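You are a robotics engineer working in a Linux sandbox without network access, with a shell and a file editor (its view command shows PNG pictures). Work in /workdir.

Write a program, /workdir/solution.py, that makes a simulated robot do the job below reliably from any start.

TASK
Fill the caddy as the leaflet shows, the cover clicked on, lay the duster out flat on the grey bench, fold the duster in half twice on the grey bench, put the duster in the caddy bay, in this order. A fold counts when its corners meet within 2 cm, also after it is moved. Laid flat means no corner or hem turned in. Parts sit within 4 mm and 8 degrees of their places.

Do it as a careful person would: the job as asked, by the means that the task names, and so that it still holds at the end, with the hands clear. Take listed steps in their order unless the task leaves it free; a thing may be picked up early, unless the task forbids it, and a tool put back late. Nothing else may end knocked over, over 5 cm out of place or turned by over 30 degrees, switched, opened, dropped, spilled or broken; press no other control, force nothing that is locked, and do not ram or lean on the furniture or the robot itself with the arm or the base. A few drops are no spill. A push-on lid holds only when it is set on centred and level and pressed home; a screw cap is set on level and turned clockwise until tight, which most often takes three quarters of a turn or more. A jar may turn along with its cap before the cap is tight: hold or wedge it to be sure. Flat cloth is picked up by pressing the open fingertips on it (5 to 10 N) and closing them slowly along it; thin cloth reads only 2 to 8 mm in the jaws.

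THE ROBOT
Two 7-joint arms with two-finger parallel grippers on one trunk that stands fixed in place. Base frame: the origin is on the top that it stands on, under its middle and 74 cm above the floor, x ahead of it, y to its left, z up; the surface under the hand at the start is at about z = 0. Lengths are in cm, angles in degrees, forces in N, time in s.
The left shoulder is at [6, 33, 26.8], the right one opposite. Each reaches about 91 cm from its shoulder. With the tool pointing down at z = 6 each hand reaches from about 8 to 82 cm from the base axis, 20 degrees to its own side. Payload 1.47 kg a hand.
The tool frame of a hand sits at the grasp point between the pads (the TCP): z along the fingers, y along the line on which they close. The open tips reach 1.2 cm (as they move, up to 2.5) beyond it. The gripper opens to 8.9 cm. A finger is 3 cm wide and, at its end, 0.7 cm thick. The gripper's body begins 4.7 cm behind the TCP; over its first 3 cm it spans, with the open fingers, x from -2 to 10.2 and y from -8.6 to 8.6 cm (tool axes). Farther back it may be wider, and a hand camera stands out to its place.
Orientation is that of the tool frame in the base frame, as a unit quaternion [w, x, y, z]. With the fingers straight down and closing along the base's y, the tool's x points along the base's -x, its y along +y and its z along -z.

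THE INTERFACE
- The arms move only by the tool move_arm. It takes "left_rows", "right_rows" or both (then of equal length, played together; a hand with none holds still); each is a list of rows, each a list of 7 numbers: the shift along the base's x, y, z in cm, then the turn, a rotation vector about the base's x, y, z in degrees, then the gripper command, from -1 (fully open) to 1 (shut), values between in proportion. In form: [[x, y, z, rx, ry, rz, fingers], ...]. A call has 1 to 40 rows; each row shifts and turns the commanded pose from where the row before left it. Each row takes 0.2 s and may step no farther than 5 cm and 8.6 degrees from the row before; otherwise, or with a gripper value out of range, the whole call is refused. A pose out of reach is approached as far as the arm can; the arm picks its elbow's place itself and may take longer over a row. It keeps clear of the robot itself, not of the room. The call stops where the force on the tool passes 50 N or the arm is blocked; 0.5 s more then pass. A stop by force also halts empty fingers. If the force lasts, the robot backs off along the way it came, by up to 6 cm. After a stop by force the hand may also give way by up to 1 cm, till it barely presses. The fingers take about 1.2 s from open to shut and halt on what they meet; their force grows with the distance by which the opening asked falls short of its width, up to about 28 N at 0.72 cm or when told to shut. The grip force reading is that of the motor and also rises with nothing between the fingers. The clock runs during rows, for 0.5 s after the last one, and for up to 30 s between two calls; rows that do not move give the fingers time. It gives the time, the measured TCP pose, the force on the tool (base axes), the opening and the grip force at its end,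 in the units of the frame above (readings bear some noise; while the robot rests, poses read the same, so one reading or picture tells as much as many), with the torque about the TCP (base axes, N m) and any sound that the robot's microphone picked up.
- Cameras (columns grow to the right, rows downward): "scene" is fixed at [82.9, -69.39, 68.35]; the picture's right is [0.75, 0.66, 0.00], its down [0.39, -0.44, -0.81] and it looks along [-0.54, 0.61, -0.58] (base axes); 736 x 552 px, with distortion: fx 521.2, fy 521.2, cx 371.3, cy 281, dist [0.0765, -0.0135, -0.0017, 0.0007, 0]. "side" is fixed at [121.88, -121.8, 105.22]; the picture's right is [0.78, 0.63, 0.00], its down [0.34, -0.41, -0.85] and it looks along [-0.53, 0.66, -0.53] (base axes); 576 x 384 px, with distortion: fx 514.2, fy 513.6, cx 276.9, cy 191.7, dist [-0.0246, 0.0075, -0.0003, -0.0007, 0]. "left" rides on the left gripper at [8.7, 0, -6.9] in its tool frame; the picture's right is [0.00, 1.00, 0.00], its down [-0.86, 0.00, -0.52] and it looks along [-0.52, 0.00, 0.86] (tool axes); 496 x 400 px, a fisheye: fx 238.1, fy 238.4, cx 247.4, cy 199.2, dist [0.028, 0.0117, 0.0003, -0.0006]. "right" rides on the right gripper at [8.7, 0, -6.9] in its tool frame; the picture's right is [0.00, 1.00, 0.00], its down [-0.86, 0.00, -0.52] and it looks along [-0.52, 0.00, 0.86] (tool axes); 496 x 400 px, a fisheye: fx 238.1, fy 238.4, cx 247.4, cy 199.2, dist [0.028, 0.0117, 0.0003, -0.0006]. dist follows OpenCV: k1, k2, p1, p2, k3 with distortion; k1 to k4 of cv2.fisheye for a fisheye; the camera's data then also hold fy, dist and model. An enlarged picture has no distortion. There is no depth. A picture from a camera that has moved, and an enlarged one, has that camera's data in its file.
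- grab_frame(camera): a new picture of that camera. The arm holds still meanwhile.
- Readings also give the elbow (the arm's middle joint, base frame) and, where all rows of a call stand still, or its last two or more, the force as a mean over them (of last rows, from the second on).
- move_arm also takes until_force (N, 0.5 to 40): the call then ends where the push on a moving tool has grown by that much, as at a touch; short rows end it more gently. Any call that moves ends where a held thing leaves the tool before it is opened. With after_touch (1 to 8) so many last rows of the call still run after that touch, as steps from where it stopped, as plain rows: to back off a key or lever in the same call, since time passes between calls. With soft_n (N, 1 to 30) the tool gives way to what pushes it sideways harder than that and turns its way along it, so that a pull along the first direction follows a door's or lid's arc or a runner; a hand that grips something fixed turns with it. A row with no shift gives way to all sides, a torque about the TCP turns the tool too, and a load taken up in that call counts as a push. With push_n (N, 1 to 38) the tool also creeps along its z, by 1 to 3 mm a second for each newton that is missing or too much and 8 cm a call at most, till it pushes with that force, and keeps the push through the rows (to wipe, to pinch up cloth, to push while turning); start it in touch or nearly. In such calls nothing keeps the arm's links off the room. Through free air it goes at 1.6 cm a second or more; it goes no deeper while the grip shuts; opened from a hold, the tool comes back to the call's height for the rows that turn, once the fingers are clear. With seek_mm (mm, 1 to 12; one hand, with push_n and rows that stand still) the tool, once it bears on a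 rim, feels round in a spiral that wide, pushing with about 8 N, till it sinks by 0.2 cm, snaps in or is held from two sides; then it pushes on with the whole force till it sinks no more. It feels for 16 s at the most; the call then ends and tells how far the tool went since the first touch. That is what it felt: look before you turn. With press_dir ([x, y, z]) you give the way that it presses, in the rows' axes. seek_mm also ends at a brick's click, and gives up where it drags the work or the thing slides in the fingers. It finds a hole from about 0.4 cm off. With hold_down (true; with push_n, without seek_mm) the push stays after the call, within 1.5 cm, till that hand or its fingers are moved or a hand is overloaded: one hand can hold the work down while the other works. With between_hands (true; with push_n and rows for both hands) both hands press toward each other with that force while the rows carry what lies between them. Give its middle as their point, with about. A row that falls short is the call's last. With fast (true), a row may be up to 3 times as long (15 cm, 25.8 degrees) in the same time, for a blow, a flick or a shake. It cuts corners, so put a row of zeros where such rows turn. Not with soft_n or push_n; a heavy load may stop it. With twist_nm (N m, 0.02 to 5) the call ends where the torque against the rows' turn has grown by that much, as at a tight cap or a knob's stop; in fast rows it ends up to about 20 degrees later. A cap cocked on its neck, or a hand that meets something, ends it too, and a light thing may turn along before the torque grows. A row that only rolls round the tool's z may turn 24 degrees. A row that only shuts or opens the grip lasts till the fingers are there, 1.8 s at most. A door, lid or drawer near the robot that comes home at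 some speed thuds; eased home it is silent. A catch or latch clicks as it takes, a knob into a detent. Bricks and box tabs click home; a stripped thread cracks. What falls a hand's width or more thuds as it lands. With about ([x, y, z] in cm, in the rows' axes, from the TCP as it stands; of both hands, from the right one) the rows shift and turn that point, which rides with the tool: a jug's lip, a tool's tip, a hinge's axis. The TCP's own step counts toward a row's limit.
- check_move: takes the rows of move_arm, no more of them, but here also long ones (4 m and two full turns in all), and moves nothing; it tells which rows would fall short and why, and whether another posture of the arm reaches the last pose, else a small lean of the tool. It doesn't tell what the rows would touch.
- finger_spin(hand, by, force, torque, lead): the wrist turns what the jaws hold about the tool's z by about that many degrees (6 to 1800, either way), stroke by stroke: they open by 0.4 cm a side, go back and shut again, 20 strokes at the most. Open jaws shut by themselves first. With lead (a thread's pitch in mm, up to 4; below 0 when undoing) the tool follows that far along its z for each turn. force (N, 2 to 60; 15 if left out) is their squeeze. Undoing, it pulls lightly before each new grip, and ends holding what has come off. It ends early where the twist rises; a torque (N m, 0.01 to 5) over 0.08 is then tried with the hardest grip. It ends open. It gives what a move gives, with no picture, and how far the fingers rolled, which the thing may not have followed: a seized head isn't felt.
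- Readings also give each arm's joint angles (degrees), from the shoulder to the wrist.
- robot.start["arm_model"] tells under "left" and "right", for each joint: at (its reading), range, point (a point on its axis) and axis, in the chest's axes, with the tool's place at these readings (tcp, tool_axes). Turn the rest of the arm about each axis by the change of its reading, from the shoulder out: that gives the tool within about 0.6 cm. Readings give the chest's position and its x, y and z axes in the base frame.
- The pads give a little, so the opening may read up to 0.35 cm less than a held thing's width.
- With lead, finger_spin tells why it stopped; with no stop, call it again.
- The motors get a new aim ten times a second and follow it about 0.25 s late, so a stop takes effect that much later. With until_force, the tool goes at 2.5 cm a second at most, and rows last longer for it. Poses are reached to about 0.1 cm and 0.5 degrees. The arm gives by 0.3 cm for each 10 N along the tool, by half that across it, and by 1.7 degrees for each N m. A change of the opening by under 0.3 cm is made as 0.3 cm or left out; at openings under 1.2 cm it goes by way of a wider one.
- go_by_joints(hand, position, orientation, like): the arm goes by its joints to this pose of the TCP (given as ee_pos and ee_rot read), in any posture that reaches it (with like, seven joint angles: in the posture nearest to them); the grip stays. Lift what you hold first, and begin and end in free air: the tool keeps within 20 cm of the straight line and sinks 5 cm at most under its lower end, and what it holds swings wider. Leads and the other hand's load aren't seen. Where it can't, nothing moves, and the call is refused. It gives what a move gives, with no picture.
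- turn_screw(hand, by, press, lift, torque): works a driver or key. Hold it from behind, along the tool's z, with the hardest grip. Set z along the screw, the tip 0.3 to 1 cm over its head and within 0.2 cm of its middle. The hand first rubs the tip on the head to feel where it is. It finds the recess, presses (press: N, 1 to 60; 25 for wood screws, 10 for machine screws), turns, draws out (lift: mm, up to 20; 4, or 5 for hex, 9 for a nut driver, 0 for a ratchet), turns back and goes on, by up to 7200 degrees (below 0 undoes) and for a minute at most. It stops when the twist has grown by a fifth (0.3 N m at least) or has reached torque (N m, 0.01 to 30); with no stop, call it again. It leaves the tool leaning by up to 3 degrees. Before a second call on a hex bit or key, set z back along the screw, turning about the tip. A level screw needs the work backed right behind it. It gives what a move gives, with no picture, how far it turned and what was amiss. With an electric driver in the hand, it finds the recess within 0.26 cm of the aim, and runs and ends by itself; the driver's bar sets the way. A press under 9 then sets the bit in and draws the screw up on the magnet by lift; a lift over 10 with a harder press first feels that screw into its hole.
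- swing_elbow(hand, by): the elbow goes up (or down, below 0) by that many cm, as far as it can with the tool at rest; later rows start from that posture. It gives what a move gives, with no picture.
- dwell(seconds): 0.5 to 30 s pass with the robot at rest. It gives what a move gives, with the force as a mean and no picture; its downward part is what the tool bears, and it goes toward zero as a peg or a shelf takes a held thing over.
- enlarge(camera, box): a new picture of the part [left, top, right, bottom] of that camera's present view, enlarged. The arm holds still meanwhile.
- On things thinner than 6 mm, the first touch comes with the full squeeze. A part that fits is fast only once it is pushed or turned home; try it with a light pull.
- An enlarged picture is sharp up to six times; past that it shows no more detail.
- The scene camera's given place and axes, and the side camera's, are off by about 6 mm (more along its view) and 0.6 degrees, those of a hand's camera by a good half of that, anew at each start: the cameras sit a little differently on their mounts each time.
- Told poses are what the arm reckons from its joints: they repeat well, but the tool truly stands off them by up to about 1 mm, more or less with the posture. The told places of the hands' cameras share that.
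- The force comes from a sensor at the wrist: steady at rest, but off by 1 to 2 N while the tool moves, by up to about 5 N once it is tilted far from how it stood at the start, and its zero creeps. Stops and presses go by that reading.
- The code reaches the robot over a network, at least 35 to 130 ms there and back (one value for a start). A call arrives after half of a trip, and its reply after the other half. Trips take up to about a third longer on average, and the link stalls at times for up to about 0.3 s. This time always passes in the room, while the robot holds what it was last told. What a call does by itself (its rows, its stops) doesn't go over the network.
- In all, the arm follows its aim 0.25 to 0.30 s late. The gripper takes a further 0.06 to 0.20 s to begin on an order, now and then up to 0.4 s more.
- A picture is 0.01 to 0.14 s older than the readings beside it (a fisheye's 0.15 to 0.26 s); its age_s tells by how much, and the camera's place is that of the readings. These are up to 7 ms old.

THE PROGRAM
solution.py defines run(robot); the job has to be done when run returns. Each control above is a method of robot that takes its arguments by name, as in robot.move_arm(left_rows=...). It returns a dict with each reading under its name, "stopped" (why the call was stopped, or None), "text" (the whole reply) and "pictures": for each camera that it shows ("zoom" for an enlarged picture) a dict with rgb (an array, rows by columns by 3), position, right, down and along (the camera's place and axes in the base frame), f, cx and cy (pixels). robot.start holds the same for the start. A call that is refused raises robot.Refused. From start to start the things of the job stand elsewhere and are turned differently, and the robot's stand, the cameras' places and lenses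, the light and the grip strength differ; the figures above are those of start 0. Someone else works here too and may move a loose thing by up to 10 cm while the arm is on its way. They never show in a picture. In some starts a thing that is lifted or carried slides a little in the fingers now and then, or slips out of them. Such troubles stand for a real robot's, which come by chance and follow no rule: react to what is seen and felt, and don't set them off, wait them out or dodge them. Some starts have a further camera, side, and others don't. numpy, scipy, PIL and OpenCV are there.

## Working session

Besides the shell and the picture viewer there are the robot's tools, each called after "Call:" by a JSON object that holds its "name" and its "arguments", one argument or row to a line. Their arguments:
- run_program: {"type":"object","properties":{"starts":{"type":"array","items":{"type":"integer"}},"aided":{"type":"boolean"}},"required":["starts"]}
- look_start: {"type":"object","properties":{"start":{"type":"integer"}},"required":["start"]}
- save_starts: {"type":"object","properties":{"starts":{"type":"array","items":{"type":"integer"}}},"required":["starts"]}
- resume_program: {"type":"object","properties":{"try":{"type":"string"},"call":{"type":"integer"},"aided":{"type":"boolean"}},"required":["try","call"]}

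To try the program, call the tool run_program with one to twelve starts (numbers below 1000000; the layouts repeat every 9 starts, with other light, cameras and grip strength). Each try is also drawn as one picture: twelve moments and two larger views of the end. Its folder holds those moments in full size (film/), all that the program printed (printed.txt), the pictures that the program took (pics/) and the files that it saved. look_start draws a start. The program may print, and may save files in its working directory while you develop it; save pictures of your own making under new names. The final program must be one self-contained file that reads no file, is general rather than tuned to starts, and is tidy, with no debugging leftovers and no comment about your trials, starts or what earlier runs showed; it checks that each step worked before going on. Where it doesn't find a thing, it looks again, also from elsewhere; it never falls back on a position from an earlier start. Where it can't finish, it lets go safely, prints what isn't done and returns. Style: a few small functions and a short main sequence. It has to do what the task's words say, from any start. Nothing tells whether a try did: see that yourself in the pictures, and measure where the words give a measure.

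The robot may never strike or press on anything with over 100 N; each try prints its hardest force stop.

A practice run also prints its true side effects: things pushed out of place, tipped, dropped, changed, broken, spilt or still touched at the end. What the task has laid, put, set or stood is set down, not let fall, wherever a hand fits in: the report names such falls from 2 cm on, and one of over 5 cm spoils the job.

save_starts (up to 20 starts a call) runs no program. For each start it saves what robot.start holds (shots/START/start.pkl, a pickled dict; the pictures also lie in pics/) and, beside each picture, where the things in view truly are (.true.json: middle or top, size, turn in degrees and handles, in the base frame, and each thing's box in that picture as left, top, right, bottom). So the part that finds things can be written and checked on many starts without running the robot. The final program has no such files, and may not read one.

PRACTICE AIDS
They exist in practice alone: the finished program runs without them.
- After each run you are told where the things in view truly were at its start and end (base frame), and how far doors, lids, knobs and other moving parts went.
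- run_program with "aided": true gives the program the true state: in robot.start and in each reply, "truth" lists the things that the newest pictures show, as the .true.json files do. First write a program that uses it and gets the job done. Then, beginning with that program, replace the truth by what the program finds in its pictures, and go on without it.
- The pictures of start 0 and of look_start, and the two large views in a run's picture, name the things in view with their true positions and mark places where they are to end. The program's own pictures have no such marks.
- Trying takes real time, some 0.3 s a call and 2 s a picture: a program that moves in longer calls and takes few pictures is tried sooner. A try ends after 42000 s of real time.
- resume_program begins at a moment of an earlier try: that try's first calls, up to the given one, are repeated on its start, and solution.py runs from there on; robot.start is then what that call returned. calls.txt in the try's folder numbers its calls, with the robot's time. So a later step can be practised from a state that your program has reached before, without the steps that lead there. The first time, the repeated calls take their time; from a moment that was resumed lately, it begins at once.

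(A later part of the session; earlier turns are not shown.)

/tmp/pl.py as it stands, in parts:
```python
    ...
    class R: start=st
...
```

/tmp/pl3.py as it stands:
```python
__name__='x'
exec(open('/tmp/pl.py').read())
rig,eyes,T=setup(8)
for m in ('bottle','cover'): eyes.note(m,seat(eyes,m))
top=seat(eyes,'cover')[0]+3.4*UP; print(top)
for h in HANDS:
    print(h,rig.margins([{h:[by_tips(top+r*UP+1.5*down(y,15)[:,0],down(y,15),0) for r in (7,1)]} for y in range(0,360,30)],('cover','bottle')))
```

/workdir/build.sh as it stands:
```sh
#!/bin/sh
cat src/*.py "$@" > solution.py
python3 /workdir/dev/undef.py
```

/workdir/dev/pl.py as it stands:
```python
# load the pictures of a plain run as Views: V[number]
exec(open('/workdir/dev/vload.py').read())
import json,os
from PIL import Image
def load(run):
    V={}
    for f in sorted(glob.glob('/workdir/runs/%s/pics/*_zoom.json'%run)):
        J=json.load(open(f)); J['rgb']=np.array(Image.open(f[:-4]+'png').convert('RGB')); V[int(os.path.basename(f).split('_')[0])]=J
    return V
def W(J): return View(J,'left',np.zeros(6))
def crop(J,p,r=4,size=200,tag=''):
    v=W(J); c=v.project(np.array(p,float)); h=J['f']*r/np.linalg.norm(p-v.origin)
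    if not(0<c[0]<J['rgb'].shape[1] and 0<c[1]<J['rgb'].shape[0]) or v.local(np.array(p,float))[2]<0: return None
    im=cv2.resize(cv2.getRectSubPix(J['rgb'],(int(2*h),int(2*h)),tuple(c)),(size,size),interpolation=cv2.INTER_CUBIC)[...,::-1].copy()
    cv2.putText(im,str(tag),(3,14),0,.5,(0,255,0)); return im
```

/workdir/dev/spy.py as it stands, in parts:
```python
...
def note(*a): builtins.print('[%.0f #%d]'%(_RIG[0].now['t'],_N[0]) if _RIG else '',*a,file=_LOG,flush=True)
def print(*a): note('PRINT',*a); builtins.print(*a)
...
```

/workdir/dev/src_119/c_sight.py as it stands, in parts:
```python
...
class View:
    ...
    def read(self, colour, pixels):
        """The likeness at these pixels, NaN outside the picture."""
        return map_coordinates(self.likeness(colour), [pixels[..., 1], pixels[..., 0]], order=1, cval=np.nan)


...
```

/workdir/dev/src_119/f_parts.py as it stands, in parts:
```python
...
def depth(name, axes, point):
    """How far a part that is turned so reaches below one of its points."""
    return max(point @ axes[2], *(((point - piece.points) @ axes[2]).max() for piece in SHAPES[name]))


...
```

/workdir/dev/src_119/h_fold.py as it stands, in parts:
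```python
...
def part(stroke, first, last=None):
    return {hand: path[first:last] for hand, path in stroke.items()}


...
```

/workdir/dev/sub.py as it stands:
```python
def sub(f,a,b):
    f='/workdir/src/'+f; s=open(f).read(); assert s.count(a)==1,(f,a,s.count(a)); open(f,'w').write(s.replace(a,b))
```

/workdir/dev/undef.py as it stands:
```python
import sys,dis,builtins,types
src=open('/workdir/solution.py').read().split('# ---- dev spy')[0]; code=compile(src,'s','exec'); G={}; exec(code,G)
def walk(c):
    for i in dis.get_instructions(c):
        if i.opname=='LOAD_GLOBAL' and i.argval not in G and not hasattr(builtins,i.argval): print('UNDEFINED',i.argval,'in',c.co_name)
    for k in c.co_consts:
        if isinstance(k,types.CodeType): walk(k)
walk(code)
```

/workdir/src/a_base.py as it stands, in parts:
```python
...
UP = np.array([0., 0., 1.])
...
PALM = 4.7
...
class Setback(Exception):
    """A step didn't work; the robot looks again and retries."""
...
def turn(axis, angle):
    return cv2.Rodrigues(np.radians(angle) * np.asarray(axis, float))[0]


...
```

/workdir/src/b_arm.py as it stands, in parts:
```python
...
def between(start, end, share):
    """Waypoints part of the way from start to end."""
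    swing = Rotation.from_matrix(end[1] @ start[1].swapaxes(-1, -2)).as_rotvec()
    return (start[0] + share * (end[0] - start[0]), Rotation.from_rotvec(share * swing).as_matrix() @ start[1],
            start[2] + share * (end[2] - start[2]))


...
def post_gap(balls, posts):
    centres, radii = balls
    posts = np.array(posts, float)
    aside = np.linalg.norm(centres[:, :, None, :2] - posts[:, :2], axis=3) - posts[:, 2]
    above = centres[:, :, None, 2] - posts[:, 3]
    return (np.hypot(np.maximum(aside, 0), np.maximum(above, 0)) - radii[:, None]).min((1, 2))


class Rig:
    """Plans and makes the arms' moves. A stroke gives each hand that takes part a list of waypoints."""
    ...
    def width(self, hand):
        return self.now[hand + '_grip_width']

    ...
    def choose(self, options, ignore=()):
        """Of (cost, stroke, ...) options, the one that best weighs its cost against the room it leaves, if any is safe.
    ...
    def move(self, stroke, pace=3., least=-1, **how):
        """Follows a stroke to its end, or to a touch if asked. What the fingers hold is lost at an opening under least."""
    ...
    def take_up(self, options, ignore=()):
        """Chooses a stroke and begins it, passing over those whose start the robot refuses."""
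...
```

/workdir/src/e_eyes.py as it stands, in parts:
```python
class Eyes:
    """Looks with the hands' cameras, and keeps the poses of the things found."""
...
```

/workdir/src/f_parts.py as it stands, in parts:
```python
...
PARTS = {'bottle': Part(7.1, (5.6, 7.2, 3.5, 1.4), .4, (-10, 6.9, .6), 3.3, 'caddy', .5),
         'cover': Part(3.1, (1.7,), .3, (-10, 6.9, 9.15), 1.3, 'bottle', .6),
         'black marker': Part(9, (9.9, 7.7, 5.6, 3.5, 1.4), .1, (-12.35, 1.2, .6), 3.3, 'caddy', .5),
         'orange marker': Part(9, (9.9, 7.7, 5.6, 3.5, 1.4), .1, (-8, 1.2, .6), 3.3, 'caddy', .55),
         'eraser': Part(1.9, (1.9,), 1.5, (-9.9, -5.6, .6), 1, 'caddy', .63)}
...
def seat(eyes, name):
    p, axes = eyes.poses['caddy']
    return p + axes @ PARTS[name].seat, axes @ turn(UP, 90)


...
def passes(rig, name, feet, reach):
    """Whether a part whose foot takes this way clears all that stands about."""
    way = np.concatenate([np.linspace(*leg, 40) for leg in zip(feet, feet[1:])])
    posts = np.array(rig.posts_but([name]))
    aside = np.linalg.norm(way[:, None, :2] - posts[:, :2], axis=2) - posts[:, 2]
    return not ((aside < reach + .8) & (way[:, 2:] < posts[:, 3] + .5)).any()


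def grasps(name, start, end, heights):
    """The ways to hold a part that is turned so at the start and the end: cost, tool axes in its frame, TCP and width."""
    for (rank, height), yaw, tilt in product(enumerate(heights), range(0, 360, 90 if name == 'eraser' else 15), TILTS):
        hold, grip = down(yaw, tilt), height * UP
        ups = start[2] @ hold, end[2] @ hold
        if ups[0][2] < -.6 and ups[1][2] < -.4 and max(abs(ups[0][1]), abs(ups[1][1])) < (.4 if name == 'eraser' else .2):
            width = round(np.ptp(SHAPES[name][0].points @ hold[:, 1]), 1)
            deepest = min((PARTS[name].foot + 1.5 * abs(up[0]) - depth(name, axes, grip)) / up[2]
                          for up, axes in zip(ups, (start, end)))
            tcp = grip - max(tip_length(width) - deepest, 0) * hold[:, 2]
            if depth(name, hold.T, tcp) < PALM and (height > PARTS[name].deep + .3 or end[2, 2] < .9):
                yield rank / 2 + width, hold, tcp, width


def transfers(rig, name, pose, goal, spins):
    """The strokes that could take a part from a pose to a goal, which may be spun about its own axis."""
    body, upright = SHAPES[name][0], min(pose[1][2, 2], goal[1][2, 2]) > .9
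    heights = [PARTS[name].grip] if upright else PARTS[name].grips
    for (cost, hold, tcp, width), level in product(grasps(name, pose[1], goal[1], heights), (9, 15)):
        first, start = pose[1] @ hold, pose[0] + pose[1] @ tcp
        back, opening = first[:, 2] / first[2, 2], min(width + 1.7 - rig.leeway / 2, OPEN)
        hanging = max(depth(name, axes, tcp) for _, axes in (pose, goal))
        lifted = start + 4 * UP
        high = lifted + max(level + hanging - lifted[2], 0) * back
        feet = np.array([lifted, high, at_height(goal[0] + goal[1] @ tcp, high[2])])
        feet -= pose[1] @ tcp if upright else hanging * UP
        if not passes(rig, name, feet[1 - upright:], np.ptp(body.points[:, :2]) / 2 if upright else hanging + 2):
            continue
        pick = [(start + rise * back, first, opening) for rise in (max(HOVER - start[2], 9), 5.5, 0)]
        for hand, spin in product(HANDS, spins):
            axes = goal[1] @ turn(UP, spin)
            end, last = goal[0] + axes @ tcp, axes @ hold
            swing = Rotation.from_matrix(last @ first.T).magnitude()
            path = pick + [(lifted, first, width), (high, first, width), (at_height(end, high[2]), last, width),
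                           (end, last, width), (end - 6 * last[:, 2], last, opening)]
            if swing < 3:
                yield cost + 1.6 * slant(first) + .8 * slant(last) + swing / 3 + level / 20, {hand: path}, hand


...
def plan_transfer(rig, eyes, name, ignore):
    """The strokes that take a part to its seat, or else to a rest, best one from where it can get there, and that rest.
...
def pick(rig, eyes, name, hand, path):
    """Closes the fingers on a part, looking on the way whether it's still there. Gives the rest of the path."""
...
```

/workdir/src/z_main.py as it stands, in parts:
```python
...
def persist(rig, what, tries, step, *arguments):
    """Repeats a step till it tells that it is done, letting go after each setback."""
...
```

View /workdir/runs/123_start33/film.png

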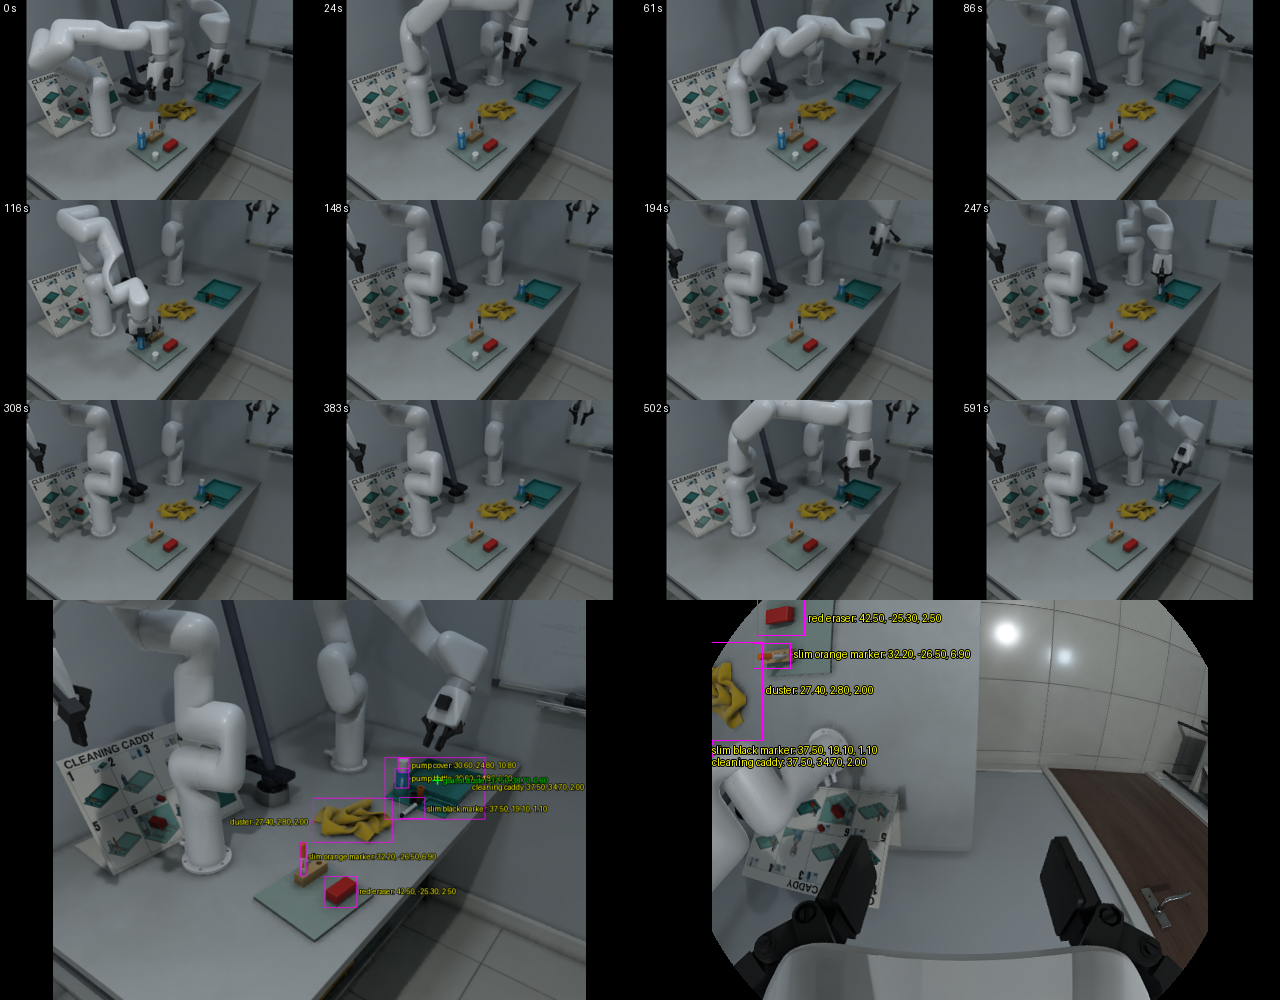

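```bash
cd /workdir && cp -r src dev/src_123 && python3 - <<'E'
exec(open('dev/sub.py').read())
sub('f_parts.py',"""            if depth(name, hold.T, tcp) < PALM and (height > PARTS[name].deep + .3 or end[2, 2] < .9):
""","""            if deepest > -1 and depth(name, hold.T, tcp) < PALM and (height > PARTS[name].deep + .3 or end[2, 2] < .9):
""")
sub('f_parts.py','''def grasps(name''','''def clears_sockets(rig, eyes, tcp, axes):
    """Whether fingers that come lengthwise to a place pass the caddy's sockets."""
    way = tcp - np.outer(np.arange(-1, 8), axes[:, 2])
    sockets = [(*seat(eyes, name)[0][:2], 1.1, 4) for name, part in PARTS.items() if part.deep > 3]
    return post_gap((way[None], np.full(len(way), 1.9 - rig.leeway)), sockets)[0] > 0


def grasps(name''')
sub('f_parts.py',"def transfers(rig, name,","def transfers(rig, eyes, name,")
sub('f_parts.py',"""        if not passes(rig, name, feet[1 - upright:], np.ptp(body.points[:, :2]) / 2 if upright else hanging + 2):
            continue
""","""        reach = np.ptp(body.points[:, :2]) / 2 if upright else hanging + 2
        if not (passes(rig, name, feet[1 - upright:], reach) and clears_sockets(rig, eyes, start, first)):
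            continue
""")
s=open('src/f_parts.py').read().replace("transfers(rig, name,","transfers(rig, eyes, name,")
open('src/f_parts.py','w').write(s)
E
grep -n "transfers(" src/*.py dev/pl3.py
cat > dev/s27.py <<'E'

# ---- study: drops of markers near the caddy, and of the eraser
def _drop(rig,eyes,name,R):
    ignore = name, 'caddy', PARTS[name].onto
    _, stroke, hand = rig.take_up(plan_transfer(rig, eyes, name, ignore)[0], ignore)
    grasp, lifted, high, over, placed, _ = pick(rig, eyes, name, hand, stroke[hand])
    s=R.choice([0,.1,.2,.3,.5,.8,.9] if name=='eraser' else [.8,.85,.9,.94]); w=rig.width(hand)
    a=between(high,over,s); b=between(high,over,s+.06); tip=turn(a[1][:,0 if name=='eraser' else 1],R.choice([-1,1])*(25 if name=='eraser' else 8))
    if (tip@a[1])[2,2]>-.6: tip=tip.T
    rig.move({hand:[lifted,high,(a[0],tip@a[1],0)]}); rig.move({hand:[(b[0],tip@b[1],w+2)]},1.5); rig.robot.dwell(seconds=4); note('DROPPED',name,s,a[0])

_WHICH=['bottle']
_transfer=transfer; _DONE=set(); _R=[]
def transfer(rig,eyes,name):
    if name in _WHICH and name not in _DONE:
        _drop(rig,eyes,name,_R[0]); _DONE.add(name); raise Setback('practice drop')
    _transfer(rig,eyes,name)
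def _run(robot):
    rig=Rig(robot); eyes=Eyes(rig); _R.append(np.random.default_rng(int(abs(robot.start['left_ee_pos'][0])*100)))
    persist(rig,'survey',4,eyes.survey); _WHICH[:]=[['black marker','eraser'],['orange marker','eraser']][_R[0].integers(2)]
    for name in list(PARTS)[:max(map(list(PARTS).index,_WHICH))+1]:
        if not persist(rig,name,9,stow,rig,eyes,name): print('FAILED',name); return
    print('OK')
E
./build.sh dev/spy.py dev/s27.py
```

```text
src/f_parts.py:59:def transfers(rig, eyes, name, pose, goal, spins):
src/f_parts.py:112:        options = list(transfers(rig, eyes, name, (p, axes), goal, spins))
src/f_parts.py:116:            options = list(transfers(rig, eyes, name, (p, axes), rest, [0]))
src/f_parts.py:119:                if rig.choose(transfers(rig, eyes, name, rest, goal, spins), ignore):
```

Call:
{"name": "run_program", "arguments": {
  "starts": [32,33,36,37,38,39,40,43,44],
  "aided": true
}}

```text
start 32: the program ran to its end; ended at 539 s after 279 calls; force stops 0; side effects: none; picture: runs/124_start32/film.png
truly, at the start (base frame, cm): pump bottle middle [32.1, -33.4, 6.6], turned 84.0 degrees; slim black marker middle [33.4, -21.5, 6.9], turned 84.0 degrees; slim orange marker middle [32.8, -26.9, 6.9], turned 84.0 degrees; red eraser middle [43.0, -25.5, 2.5], turned 84.0 degrees; pump cover middle [41.9, -35.4, 2.6], turned 84.0 degrees; duster middle [27.4, 2.8, 2.0], its own corners [[36.1, 7.5, 0.3], [35.7, -2.5, 0.4], [17.6, -3.1, 0.3], [26.1, 14.9, 0.6]], 29% lying open; grey bench top [12.6, -2.0, 0.0], turned -90.0 degrees; caddy bay top [37.6, 39.0, 0.6], turned 90.0 degrees; small parts board middle [37.6, -29.0, 1.9], turned 84.0 degrees; cleaning caddy middle [37.6, 35.0, 2.0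], turned 90.0 degrees
truly, at the end (base frame, cm): pump bottle middle [30.6, 25.0, 6.3], turned 109.0 degrees; slim black marker middle [36.2, 22.7, 6.2], turned 101.0 degrees; slim orange marker middle [36.2, 27.0, 6.2], turned 158.0 degrees; red eraser middle [42.9, 25.1, 2.2], turned -1.0 degrees; pump cover middle [30.6, 25.0, 10.8], turned 84.0 degrees; duster middle [27.8, 3.3, 1.8], its own corners [[38.9, 6.4, 0.3], [36.3, -2.6, 0.3], [17.6, -3.1, 0.3], [26.1, 15.2, 0.4]], 32% lying open; grey bench top [12.6, -2.0, 0.0], turned -90.0 degrees; caddy bay top [37.5, 39.0, 0.6], turned 90.0 degrees; cleaning caddy middle [37.5, 35.0, 2.0], turned 90.0 degrees; board eraser middle [68.0, 64.6, 25.9], turned 0.0 degrees
Setback (orange marker): practice drop
Setback (orange marker): the orange marker is not in the fingers
Setback (eraser): practice drop
OK

start 33: the program ran to its end; ended at 599 s after 301 calls; force stops 0; side effects: none; picture: runs/124_start33/film.png
truly, at the start (base frame, cm): pump bottle middle [31.4, -32.9, 6.6], turned 83.0 degrees; slim black marker middle [32.9, -21.0, 6.9], turned 83.0 degrees; slim orange marker middle [32.2, -26.5, 6.9], turned 83.0 degrees; red eraser middle [42.5, -25.3, 2.5], turned 83.0 degrees; pump cover middle [41.2, -35.2, 2.6], turned 83.0 degrees; duster middle [27.4, 2.8, 2.0], its own corners [[36.1, 7.5, 0.3], [35.7, -2.5, 0.4], [17.6, -3.1, 0.3], [26.1, 14.9, 0.6]], 29% lying open; grey bench top [12.6, -2.0, 0.0], turned -90.0 degrees; caddy bay top [37.6, 39.0, 0.6], turned 90.0 degrees; small parts board middle [37.0, -28.6, 1.9], turned 83.0 degrees; cleaning caddy middle [37.6, 35.0, 2.0], turned 90.0 degrees
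truly, at the end (base frame, cm): pump bottle middle [30.9, 25.8, 6.3], turned 97.0 degrees; slim black marker middle [36.6, 23.7, 6.2], turned 101.0 degrees; slim orange marker middle [36.5, 28.0, 6.2], turned -23.0 degrees; red eraser middle [43.3, 26.2, 2.2], turned 1.0 degrees; pump cover middle [30.9, 25.8, 10.8], turned 85.0 degrees; duster middle [27.4, 2.8, 2.0], its own corners [[36.1, 7.5, 0.3], [35.7, -2.5, 0.4], [17.6, -3.1, 0.3], [26.1, 14.9, 0.6]], 29% lying open; grey bench top [12.6, -2.0, 0.0], turned -90.0 degrees; caddy bay top [37.3, 40.0, 0.6], turned 91.0 degrees; cleaning caddy middle [37.4, 36.0, 2.0], turned 91.0 degrees; board eraser middle [68.0, 64.6, 25.9], turned 0.0 degrees
Setback (orange marker): practice drop
Setback (orange marker): the orange marker has moved
Setback (orange marker): the orange marker is not in the fingers
Setback (eraser): practice drop
OK

start 36: the program ran to its end; ended at 693 s after 339 calls; force stops 0; side effects: none; picture: runs/124_start36/film.png
truly, at the start (base frame, cm): pump bottle middle [33.5, -36.5, 6.6], turned 111.0 degrees; slim black marker middle [29.2, -25.3, 6.9], turned 111.0 degrees; slim orange marker middle [31.2, -30.4, 6.9], turned 111.0 degrees; red eraser middle [39.7, -24.6, 2.5], turned 111.0 degrees; pump cover middle [43.2, -33.9, 2.6], turned 111.0 degrees; duster middle [27.4, 2.8, 2.0], its own corners [[36.1, 7.5, 0.3], [35.7, -2.5, 0.4], [17.6, -3.1, 0.3], [26.1, 14.9, 0.6]], 29% lying open; grey bench top [12.6, -2.0, 0.0], turned -90.0 degrees; caddy bay top [37.6, 39.0, 0.6], turned 90.0 degrees; small parts board middle [36.4, -30.1, 1.9], turned 111.0 degrees; cleaning caddy middle [37.6, 35.0, 2.0], turned 90.0 degrees
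truly, at the end (base frame, cm): pump bottle middle [31.0, 25.0, 6.3], turned 121.0 degrees; slim black marker middle [36.5, 22.7, 6.2], turned -94.0 degrees; slim orange marker middle [36.6, 27.0, 6.2], turned 121.0 degrees; red eraser middle [43.4, 25.1, 2.2], turned 0.0 degrees; pump cover middle [31.0, 25.0, 10.8], turned 100.0 degrees; duster middle [27.4, 2.8, 2.0], its own corners [[36.1, 7.5, 0.3], [35.7, -2.5, 0.4], [17.6, -3.1, 0.3], [26.1, 14.9, 0.6]], 29% lying open; grey bench top [12.6, -2.0, 0.0], turned -90.0 degrees; caddy bay top [37.7, 39.0, 0.6], turned 90.0 degrees; cleaning caddy middle [37.7, 35.0, 2.0], turned 90.0 degrees
Setback (black marker): practice drop
Setback (black marker): the black marker is not in its seat
Setback (black marker): no safe way to take the black marker
Setback (black marker): the black marker needs another grip
Setback (eraser): practice drop
OK

start 37: the program ran to its end; ended at 4182 s after 1918 calls; force stops 0; side effects: cc black on the floor; picture: runs/124_start37/film.png
truly, at the start (base frame, cm): pump bottle middle [30.6, -30.1, 6.6], turned 98.0 degrees; slim black marker middle [28.9, -18.2, 6.9], turned 98.0 degrees; slim orange marker middle [29.7, -23.7, 6.9], turned 98.0 degrees; red eraser middle [39.3, -19.8, 2.5], turned 98.0 degrees; pump cover middle [40.6, -29.8, 2.6], turned 98.0 degrees; duster middle [27.4, 2.8, 2.0], its own corners [[36.1, 7.5, 0.3], [35.7, -2.5, 0.4], [17.6, -3.1, 0.3], [26.1, 14.9, 0.6]], 29% lying open; grey bench top [12.6, -2.0, 0.0], turned -90.0 degrees; caddy bay top [37.6, 39.0, 0.6], turned 90.0 degrees; small parts board middle [34.8, -24.5, 1.9], turned 98.0 degrees; cleaning caddy middle [37.6, 35.0, 2.0], turned 90.0 degrees
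truly, at the end (base frame, cm): pump bottle middle [30.9, 24.9, 6.3], turned 13.0 degrees; slim black marker middle [67.7, -7.4, -73.3], turned -61.0 degrees; slim orange marker middle [29.7, -23.6, 6.9], turned 98.0 degrees; red eraser middle [39.3, -19.8, 2.5], turned 98.0 degrees; pump cover middle [30.9, 24.9, 10.8], turned 91.0 degrees; duster middle [27.4, 2.8, 2.0], its own corners [[36.1, 7.5, 0.3], [35.7, -2.5, 0.4], [17.7, -3.1, 0.3], [26.1, 14.9, 0.5]], 30% lying open; grey bench top [12.6, -2.0, 0.0], turned -90.0 degrees; caddy bay top [37.9, 38.8, 0.6], turned 89.0 degrees; cleaning caddy middle [37.8, 34.8, 2.0], turned 89.0 degrees; board eraser middle [68.0, 64.6, 25.9], turned 0.0 degrees
Setback (bottle): it slipped out of the fingers
Setback (cover): the cover has moved
Setback (cover): no safe way to take the cover
Setback (black marker): practice drop
Setback (black marker): the black marker is not to be found
Setback (black marker): the black marker has moved
Setback (black marker): the black marker is not to be found
Setback (black marker): the black marker is not to be found
Setback (black marker): the black marker is not to be found
Setback (black marker): no safe way to take the black marker
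Setback (black marker): the black marker is not to be found
Setback (black marker): the fingers met something above the black marker
FAILED black marker

start 38: the program ran to its end; ended at 2631 s after 1361 calls; force stops 0; side effects: cc eraser on the floor; picture: runs/124_start38/film.png
truly, at the start (base frame, cm): pump bottle middle [6.8, -17.0, 6.6], turned 52.0 degrees; slim black marker middle [14.2, -7.5, 6.9], turned 52.0 degrees; slim orange marker middle [10.8, -11.9, 6.9], turned 52.0 degrees; red eraser middle [20.2, -16.1, 2.5], turned 52.0 degrees; pump cover middle [14.0, -23.9, 2.6], turned 52.0 degrees; duster middle [28.5, 10.9, 2.0], its own corners [[37.9, 8.1, 0.3], [30.5, 1.3, 0.4], [17.4, 13.6, 0.3], [36.1, 20.4, 0.6]], 29% lying open; grey bench top [14.6, 18.0, 0.0], turned -135.0 degrees; caddy bay top [61.2, 29.3, 0.6], turned 45.0 degrees; cleaning caddy middle [58.4, 26.4, 2.0], turned 45.0 degrees; small parts board middle [13.8, -16.1, 1.9], turned 52.0 degrees
truly, at the end (base frame, cm): pump bottle middle [46.4, 23.9, 6.3], turned 47.0 degrees; slim black marker middle [48.7, 18.2, 6.2], turned 60.0 degrees; slim orange marker middle [51.7, 21.2, 6.2], turned -35.0 degrees; red eraser middle [51.0, -76.6, -72.2], turned -27.0 degrees; pump cover middle [46.4, 23.9, 10.8], turned 46.0 degrees; duster middle [28.5, 10.9, 2.0], its own corners [[37.9, 8.1, 0.3], [30.5, 1.3, 0.4], [17.4, 13.6, 0.3], [36.1, 20.4, 0.6]], 29% lying open; grey bench top [14.6, 18.0, 0.0], turned -135.0 degrees; caddy bay top [61.1, 28.8, 0.6], turned 45.0 degrees; cleaning caddy middle [58.3, 26.0, 2.0], turned 45.0 degrees
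Setback (orange marker): practice drop
Setback (orange marker): the orange marker has moved
Setback (eraser): practice drop
Setback (eraser): the eraser is not to be found
Setback (eraser): the eraser is not to be found
Setback (eraser): the eraser is not to be found
Setback (eraser): the eraser is not to be found
Setback (eraser): the eraser is not to be found
Setback (eraser): the eraser is not to be found
Setback (eraser): the eraser is not to be found
Setback (eraser): the eraser is not to be found
FAILED eraser

start 39: the program ran to its end; ended at 1202 s after 612 calls; force stops 0; side effects: none; picture: runs/124_start39/film.png
truly, at the start (base frame, cm): pump bottle middle [8.9, -11.6, 6.6], turned 19.0 degrees; slim black marker middle [20.2, -7.6, 6.9], turned 19.0 degrees; slim orange marker middle [15.0, -9.4, 6.9], turned 19.0 degrees; red eraser middle [20.7, -18.1, 2.5], turned 19.0 degrees; pump cover middle [11.2, -21.4, 2.6], turned 19.0 degrees; duster middle [28.4, 10.9, 2.0], its own corners [[37.9, 8.1, 0.3], [30.5, 1.3, 0.4], [17.4, 13.6, 0.3], [36.1, 20.4, 0.6]], 29% lying open; grey bench top [14.6, 18.0, 0.0], turned -135.0 degrees; caddy bay top [61.2, 29.3, 0.6], turned 45.0 degrees; cleaning caddy middle [58.4, 26.5, 2.0], turned 45.0 degrees; small parts board middle [15.2, -14.7, 1.9], turned 19.0 degrees
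truly, at the end (base frame, cm): 
Setback (black marker): practice drop
Setback (eraser): practice drop
Setback (eraser): the eraser is not to be found
Setback (eraser): no safe way to take the eraser
Setback (eraser): no safe way to take the eraser
Setback (eraser): no safe way to take the eraser
Setback (eraser): no safe way to take the eraser
Setback (eraser): no safe way to take the eraser
Setback (eraser): no safe way to take the eraser
Setback (eraser): no safe way to take the eraser
FAILED eraser

start 40: the program ran to its end; ended at 489 s after 259 calls; force stops 0; side effects: none; picture: runs/124_start40/film.png
truly, at the start (base frame, cm): pump bottle middle [30.5, -35.4, 6.6], turned 86.0 degrees; slim black marker middle [31.3, -23.5, 6.9], turned 86.0 degrees; slim orange marker middle [30.9, -28.9, 6.9], turned 86.0 degrees; red eraser middle [41.1, -27.1, 2.5], turned 86.0 degrees; pump cover middle [40.4, -37.1, 2.6], turned 86.0 degrees; duster middle [27.4, 2.8, 2.0], its own corners [[36.1, 7.5, 0.3], [35.7, -2.5, 0.4], [17.6, -3.1, 0.3], [26.1, 14.9, 0.6]], 29% lying open; grey bench top [12.6, -2.0, 0.0], turned -90.0 degrees; caddy bay top [37.6, 39.0, 0.6], turned 90.0 degrees; small parts board middle [35.8, -30.8, 1.9], turned 86.0 degrees; cleaning caddy middle [37.6, 35.0, 2.0], turned 90.0 degrees
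truly, at the end (base frame, cm): pump bottle middle [30.8, 25.3, 6.3], turned 125.0 degrees; slim black marker middle [36.3, 23.0, 6.2], turned 77.0 degrees; slim orange marker middle [36.4, 27.3, 6.2], turned 74.0 degrees; red eraser middle [43.2, 25.3, 2.2], turned -1.0 degrees; pump cover middle [30.8, 25.3, 10.8], turned 96.0 degrees; duster middle [27.4, 2.8, 2.0], its own corners [[36.1, 7.5, 0.3], [35.7, -2.5, 0.4], [17.6, -3.1, 0.3], [26.1, 14.9, 0.6]], 29% lying open; grey bench top [12.6, -2.0, 0.0], turned -90.0 degrees; caddy bay top [37.6, 39.3, 0.6], turned 90.0 degrees; board eraser middle [68.0, 64.6, 25.9], turned 0.0 degrees; cleaning caddy middle [37.6, 35.3, 2.0], turned 90.0 degrees
Setback (orange marker): practice drop
Setback (eraser): practice drop
OK

start 43: the program ran to its end; ended at 3099 s after 1550 calls; force stops 0; side effects: cc eraser on the floor; picture: runs/124_start43/film.png
truly, at the start (base frame, cm): pump bottle middle [32.2, -34.4, 6.6], turned 109.0 degrees; slim black marker middle [28.4, -23.0, 6.9], turned 109.0 degrees; slim orange marker middle [30.2, -28.2, 6.9], turned 109.0 degrees; red eraser middle [38.8, -22.7, 2.5], turned 109.0 degrees; pump cover middle [42.0, -32.2, 2.6], turned 109.0 degrees; duster middle [27.4, 2.8, 2.0], its own corners [[36.1, 7.5, 0.3], [35.7, -2.5, 0.4], [17.6, -3.1, 0.3], [26.1, 14.9, 0.6]], 29% lying open; grey bench top [12.6, -2.0, 0.0], turned -90.0 degrees; caddy bay top [37.6, 39.0, 0.6], turned 90.0 degrees; small parts board middle [35.4, -28.1, 1.9], turned 109.0 degrees; cleaning caddy middle [37.6, 35.0, 2.0], turned 90.0 degrees
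truly, at the end (base frame, cm): 
Setback (black marker): practice drop
Setback (black marker): the black marker is not in its seat
Setback (eraser): practice drop
Setback (eraser): the eraser is not to be found
Setback (eraser): the eraser is not to be found
Setback (eraser): the eraser is not to be found
Setback (eraser): the eraser is not to be found
Setback (eraser): the eraser is not to be found
Setback (eraser): the eraser is not to be found
Setback (eraser): the eraser is not to be found
Setback (eraser): the eraser is not to be found
FAILED eraser

start 44: the program ran to its end; ended at 475 s after 246 calls; force stops 0; side effects: none; picture: runs/124_start44/film.png
truly, at the start (base frame, cm): pump bottle middle [30.0, -21.3, 6.6], turned 84.0 degrees; slim black marker middle [31.3, -9.4, 6.9], turned 84.0 degrees; slim orange marker middle [30.7, -14.8, 6.9], turned 84.0 degrees; red eraser middle [40.9, -13.5, 2.5], turned 84.0 degrees; pump cover middle [39.8, -23.4, 2.6], turned 84.0 degrees; duster middle [27.4, 12.8, 2.0], its own corners [[36.1, 17.5, 0.3], [35.7, 7.5, 0.4], [17.7, 6.9, 0.3], [26.1, 24.9, 0.6]], 29% lying open; grey bench top [12.6, 8.0, 0.0], turned -90.0 degrees; caddy bay top [37.6, 49.0, 0.6], turned 90.0 degrees; small parts board middle [35.5, -16.9, 1.9], turned 84.0 degrees; cleaning caddy middle [37.6, 45.0, 2.0], turned 90.0 degrees
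truly, at the end (base frame, cm): pump bottle middle [31.1, 34.9, 6.3], turned 83.0 degrees; slim black marker middle [36.6, 32.6, 6.2], turned 15.0 degrees; slim orange marker middle [36.7, 37.0, 6.2], turned 68.0 degrees; red eraser middle [43.4, 35.0, 2.2], turned 0.0 degrees; pump cover middle [31.1, 34.9, 10.8], turned 89.0 degrees; duster middle [27.4, 12.8, 2.0], its own corners [[36.1, 17.5, 0.3], [35.7, 7.5, 0.4], [17.7, 6.9, 0.3], [26.1, 24.9, 0.6]], 29% lying open; grey bench top [12.6, 8.0, 0.0], turned -90.0 degrees; caddy bay top [37.8, 49.0, 0.6], turned 90.0 degrees; cleaning caddy middle [37.8, 45.0, 2.0], turned 90.0 degrees
Setback (orange marker): practice drop
Setback (eraser): practice drop
OK
```

```bash
cd /workdir; grep -E "find eraser|DROPPED|PRINT" runs/124_start39/log.txt | grep -v None | cut -c1-200 | tail -40; cat dev/pl3.py | head -50
```

```text
[105 #53] find eraser [ 20.69 -18.03   0.86] yaw 19 up 1.00 0.75
[243 #119] DROPPED black marker 0.85 [44.51 14.79 17.92]
[243 #119] PRINT Setback (black marker): practice drop
[385 #190] DROPPED eraser 0.1 [ 26.22 -14.02  13.26]
[385 #190] PRINT Setback (eraser): practice drop
[431 #211] find eraser [28.46 -5.31  3.09] yaw 95 up -1.00 0.33
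[437 #215] find eraser [28.24 -3.9   3.17] yaw 95 up -1.00 0.38
[524 #256] find eraser [30.03 -4.21  3.12] yaw 5 up -1.00 0.25
[532 #260] find eraser [28.23 -2.92  3.44] yaw -162 up 0.00 0.40
[556 #271] find eraser [27.76  1.39  3.18] yaw -84 up -1.00 0.29
[568 #279] find eraser [27.95 -3.17  0.39] yaw 95 up 1.00 0.39
[716 #355] PRINT Setback (eraser): the eraser is not to be found
[787 #394] find eraser [28.17 -2.72  3.21] yaw 95 up -1.00 0.68
[787 #394] PRINT Setback (eraser): no safe way to take the eraser
[814 #409] find eraser [28.35 -5.15  3.55] yaw -84 up -1.00 0.28
[839 #423] find eraser [26.51 -4.6   3.43] yaw 5 up -1.00 0.23
[881 #444] find eraser [26.68 -4.59  3.21] yaw 6 up -1.00 0.33
[906 #459] find eraser [28.25 -2.76  3.15] yaw 95 up -1.00 0.67
[906 #459] PRINT Setback (eraser): no safe way to take the eraser
[928 #471] find eraser [29.51 -5.    5.55] yaw 9 up -1.00 0.26
[935 #475] find eraser [28.14 -2.73  3.24] yaw 96 up -1.00 0.54
[935 #475] PRINT Setback (eraser): no safe way to take the eraser
[950 #484] find eraser [27.95 -3.13  3.92] yaw -84 up -1.00 0.47
[950 #484] PRINT Setback (eraser): no safe way to take the eraser
[1008 #513] find eraser [28.19 -2.76  3.2 ] yaw -85 up -1.00 0.51
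[1008 #513] PRINT Setback (eraser): no safe way to take the eraser
[1025 #521] find eraser [26.54 -4.54  2.69] yaw 6 up -1.00 0.32
[1042 #529] find eraser [26.77 -4.73  3.75] yaw 6 up -1.00 0.31
[1062 #538] find eraser [26.68 -4.56  3.12] yaw -174 up -1.00 0.35
[1092 #554] find eraser [27.65  0.97  3.05] yaw -83 up -1.00 0.32
[1115 #567] find eraser [28.17 -2.77  3.35] yaw -84 up -1.00 0.57
[1115 #567] PRINT Setback (eraser): no safe way to take the eraser
[1198 #609] find eraser [28.16 -2.71  3.18] yaw -85 up -1.00 0.45
[1202 #612] find eraser [28.13 -2.72  3.09] yaw -85 up -1.00 0.59
[1202 #612] PRINT Setback (eraser): no safe way to take the eraser
[1202 #612] PRINT FAILED eraser
# planner on tumbled parts: python3 dev/pl3.py NAME COUNT
exec(open('/workdir/dev/pl.py').read())
from multiprocessing import Pool
from types import SimpleNamespace as NS
TN={'bottle':'pump bottle','cover':'pump cover','black marker':'slim black marker','orange marker':'slim orange marker','eraser':'red eraser','caddy':'cleaning caddy','board':'small parts board'}
def world(s,name):
    rig=Rig(NS(start=pickle.load(open('/workdir/shots/%d/start.pkl'%s,'rb'))))
    eyes=Eyes.__new__(Eyes); eyes.rig=rig; eyes.poses={}
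    T={t['name']:t for f in glob.glob('/workdir/shots/%d/pics/*.true.json'%s) for t in json.load(open(f))['things']}
    for n,t in TN.items():
        t=T[t]; yaw=[v for k,v in t.items() if k in('yaw','turn')][0]
        eyes.note(n,(at_height(t['centre'],0 if n in('caddy','board') else 1.3 if 'marker' in n else .9),turn(UP,yaw)))
    for n in list(PARTS)[:list(PARTS).index(name)]: eyes.note(n,seat(eyes,n))
    return rig,eyes
def free(eyes,name,mid,axes):
    body=SHAPES[name][0]; b=eyes.poses['board']; on=np.abs((mid-b[0])@b[1])[:2].max()<10
    p=at_height(mid,.9*on)+depth(name,axes,body.middle)*UP-axes@body.middle
    pts=np.vstack([np.linspace(q.points,q.points[::-1],6).reshape(-1,3) for q in SHAPES[name]]+[np.linspace(q.points,np.roll(q.points,24 if len(q.points)>8 else 4,0),9).reshape(-1,3) for q in SHAPES[name]])@axes.T+p
    for n,(q,a) in eyes.poses.items():
        if n!=name:
            L=np.c_[(pts-q)@a,np.ones(len(pts))]
            if any(((L@pc.hull.equations.T).max(1)<-.01).any() for pc in SHAPES[n]): return None
    for x,y,r,*_ in MAST+[(6,33,7),(6,-33,7)]:
        if np.hypot(pts[:,0]-x,pts[:,1]-y).min()<r: return None
    return p,axes
def case(name,k):
    R=np.random.default_rng(k); rig,eyes=world(k%9,name); a,b=eyes.poses[name][0],seat(eyes,name)[0]
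    while True:
        mid=a+(b-a)*R.choice([0,0,R.random(),R.random(),1])+R.normal(0,5,3); yaw=R.uniform(0,360)
        tum={'eraser':[(0,0),(90,0),(-90,0),(180,0)],'cover':[(0,0),(0,90),(0,90),(0,90),(180,0)]}.get(name,[(0,90)]); tum=tum[R.integers(len(tum))]
        axes=turn(UP,yaw)@turn((*tum,0),1); pose=free(eyes,name,mid,axes)
        if pose and mid[0]>5: break
    way=heading(yaw+R.choice([90,-90]))
    for d in np.arange(0,R.uniform(0,12)*(name!='eraser' and tum==(0,90)),.2):
        q=free(eyes,name,mid+d*way,axes)
        if not q: break
        pose=q
    eyes.note(name,pose); return rig,eyes
def one(a):
    name,k=a; rig,eyes=case(name,k); t=time.time(); ig=(name,'caddy',PARTS[name].onto); r='NONE'
    for rig.whim in WH:
        try:
            o,rest=plan_transfer(rig,eyes,name,ig)[:2]; r=('relay' if rest else 'ok')+str(rig.whim); break
        except Setback: pass
    p,ax=eyes.poses[name]
    return k,r,p+ax@SHAPES[name][0].middle,bearing(ax[:,2]),ax[2,2],time.time()-t
WH=[1]
if __name__=='__main__':
    import collections
    for name in sys.argv[1].split(','):
```

View /workdir/runs/124_start39/film.png

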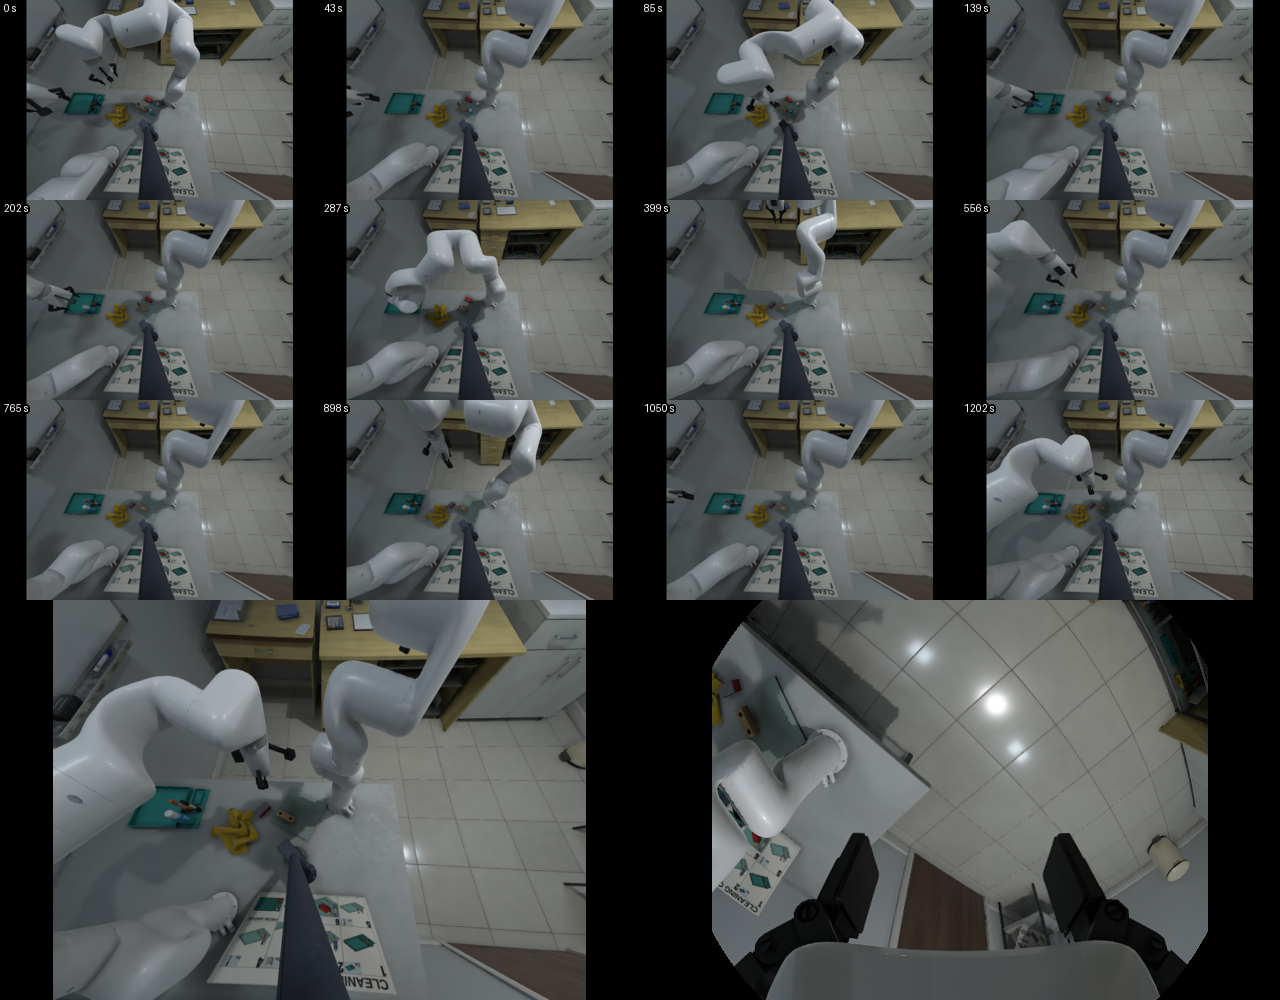

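```bash
cd /workdir && python3 - <<'E'
exec(open('dev/sub.py').read())
sub('f_parts.py',"""            deepest = min((PARTS[name].foot + 1.5 * abs(up[0]) - depth(name, axes, grip)) / up[2]
                          for up, axes in zip(ups, (start, end)))
""","""            deepest = min((foot + 1.5 * abs(up[0]) - depth(name, axes, grip)) / up[2]
                          for foot, up, axes in zip(feet, ups, (start, end)))
""")
sub('f_parts.py',"""    for (rank, height), yaw, tilt in product(enumerate""","""    feet = [min(PARTS[name].foot, np.inf if axes[2, 2] > .9 else .4) for axes in (start, end)]
    for (rank, height), yaw, tilt in product(enumerate""")
E
./build.sh; tail -8 dev/pl3.py; time python3 dev/pl3.py eraser 54 2>&1 | tail; for s in 32 33 36 40 44; do grep -E "find eraser" runs/124_start$s/log.txt | tail -1; done
```

```text
WH=[1]
if __name__=='__main__':
    import collections
    for name in sys.argv[1].split(','):
        R=Pool(2).map(one,[(name,k) for k in range(int(sys.argv[2]))],1)
        print(name,collections.Counter(r[1] for r in R),'max time %.0f'%max(r[-1] for r in R))
        for r in R:
            if r[1]=='NONE': print('  ',r[0],'L%d'%(r[0]%9),r[2],'dir %.0f up %.0f'%r[3:5])
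eraser Counter({'relay1': 33, 'ok1': 21}) max time 9
[498 #256] find eraser [ 43.87 -11.04  -0.02] yaw 50 up 1.00 0.71
[546 #273] find eraser [44.86  5.7  -0.12] yaw -155 up 1.00 0.77
[630 #309] find eraser [ 38.99 -22.17   0.74] yaw 71 up 1.00 0.78
[447 #233] find eraser [42.86 16.66 -0.  ] yaw -2 up 1.00 0.83
[426 #217] find eraser [40.95  3.88 -0.37] yaw 70 up 1.00 0.65
real	1m20.838s
user	2m37.224s
sys	0m0.147s
```

```bash
cd /workdir && cat > dev/s28.py <<'E'

# ---- study: lay the eraser on its side or back, then stow it
_plan=plan_transfer; _TODO=[]; _R=[]
def plan_transfer(rig,eyes,name,ignore):
    if name=='eraser' and _TODO:
        tum=_TODO.pop(0); b=eyes.poses['board']
        for _ in range(60):
            axes=turn(UP,_R[0].uniform(0,360))@turn((*tum,0),1); place=b[0]+b[1]@(_R[0].uniform(-5,5),_R[0].uniform(-6,-3),.9); c=1.6*UP
            rest=place+depth(name,axes,c)*UP-axes@c,axes
            o=list(transfers(rig,eyes,name,eyes.poses[name],rest,[0]))
            if rig.choose(o,ignore): print('tumbling',tum); return o,rest
    return _plan(rig,eyes,name,ignore)
def _run(robot):
    rig=Rig(robot); eyes=Eyes(rig); _R.append(np.random.default_rng(int(abs(robot.start['left_ee_pos'][0])*100)))
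    _TODO[:]=[[(90,0)],[(-90,0)],[(90,0),(180,0)],[(-90,0),(180,0)]][_R[0].integers(4)]
    persist(rig,'survey',4,eyes.survey)
    for name in PARTS:
        if not persist(rig,name,9,stow,rig,eyes,name): print('FAILED',name); return
    print('OK')
E
./build.sh dev/spy.py dev/s28.py
```

```text
(no output)
```

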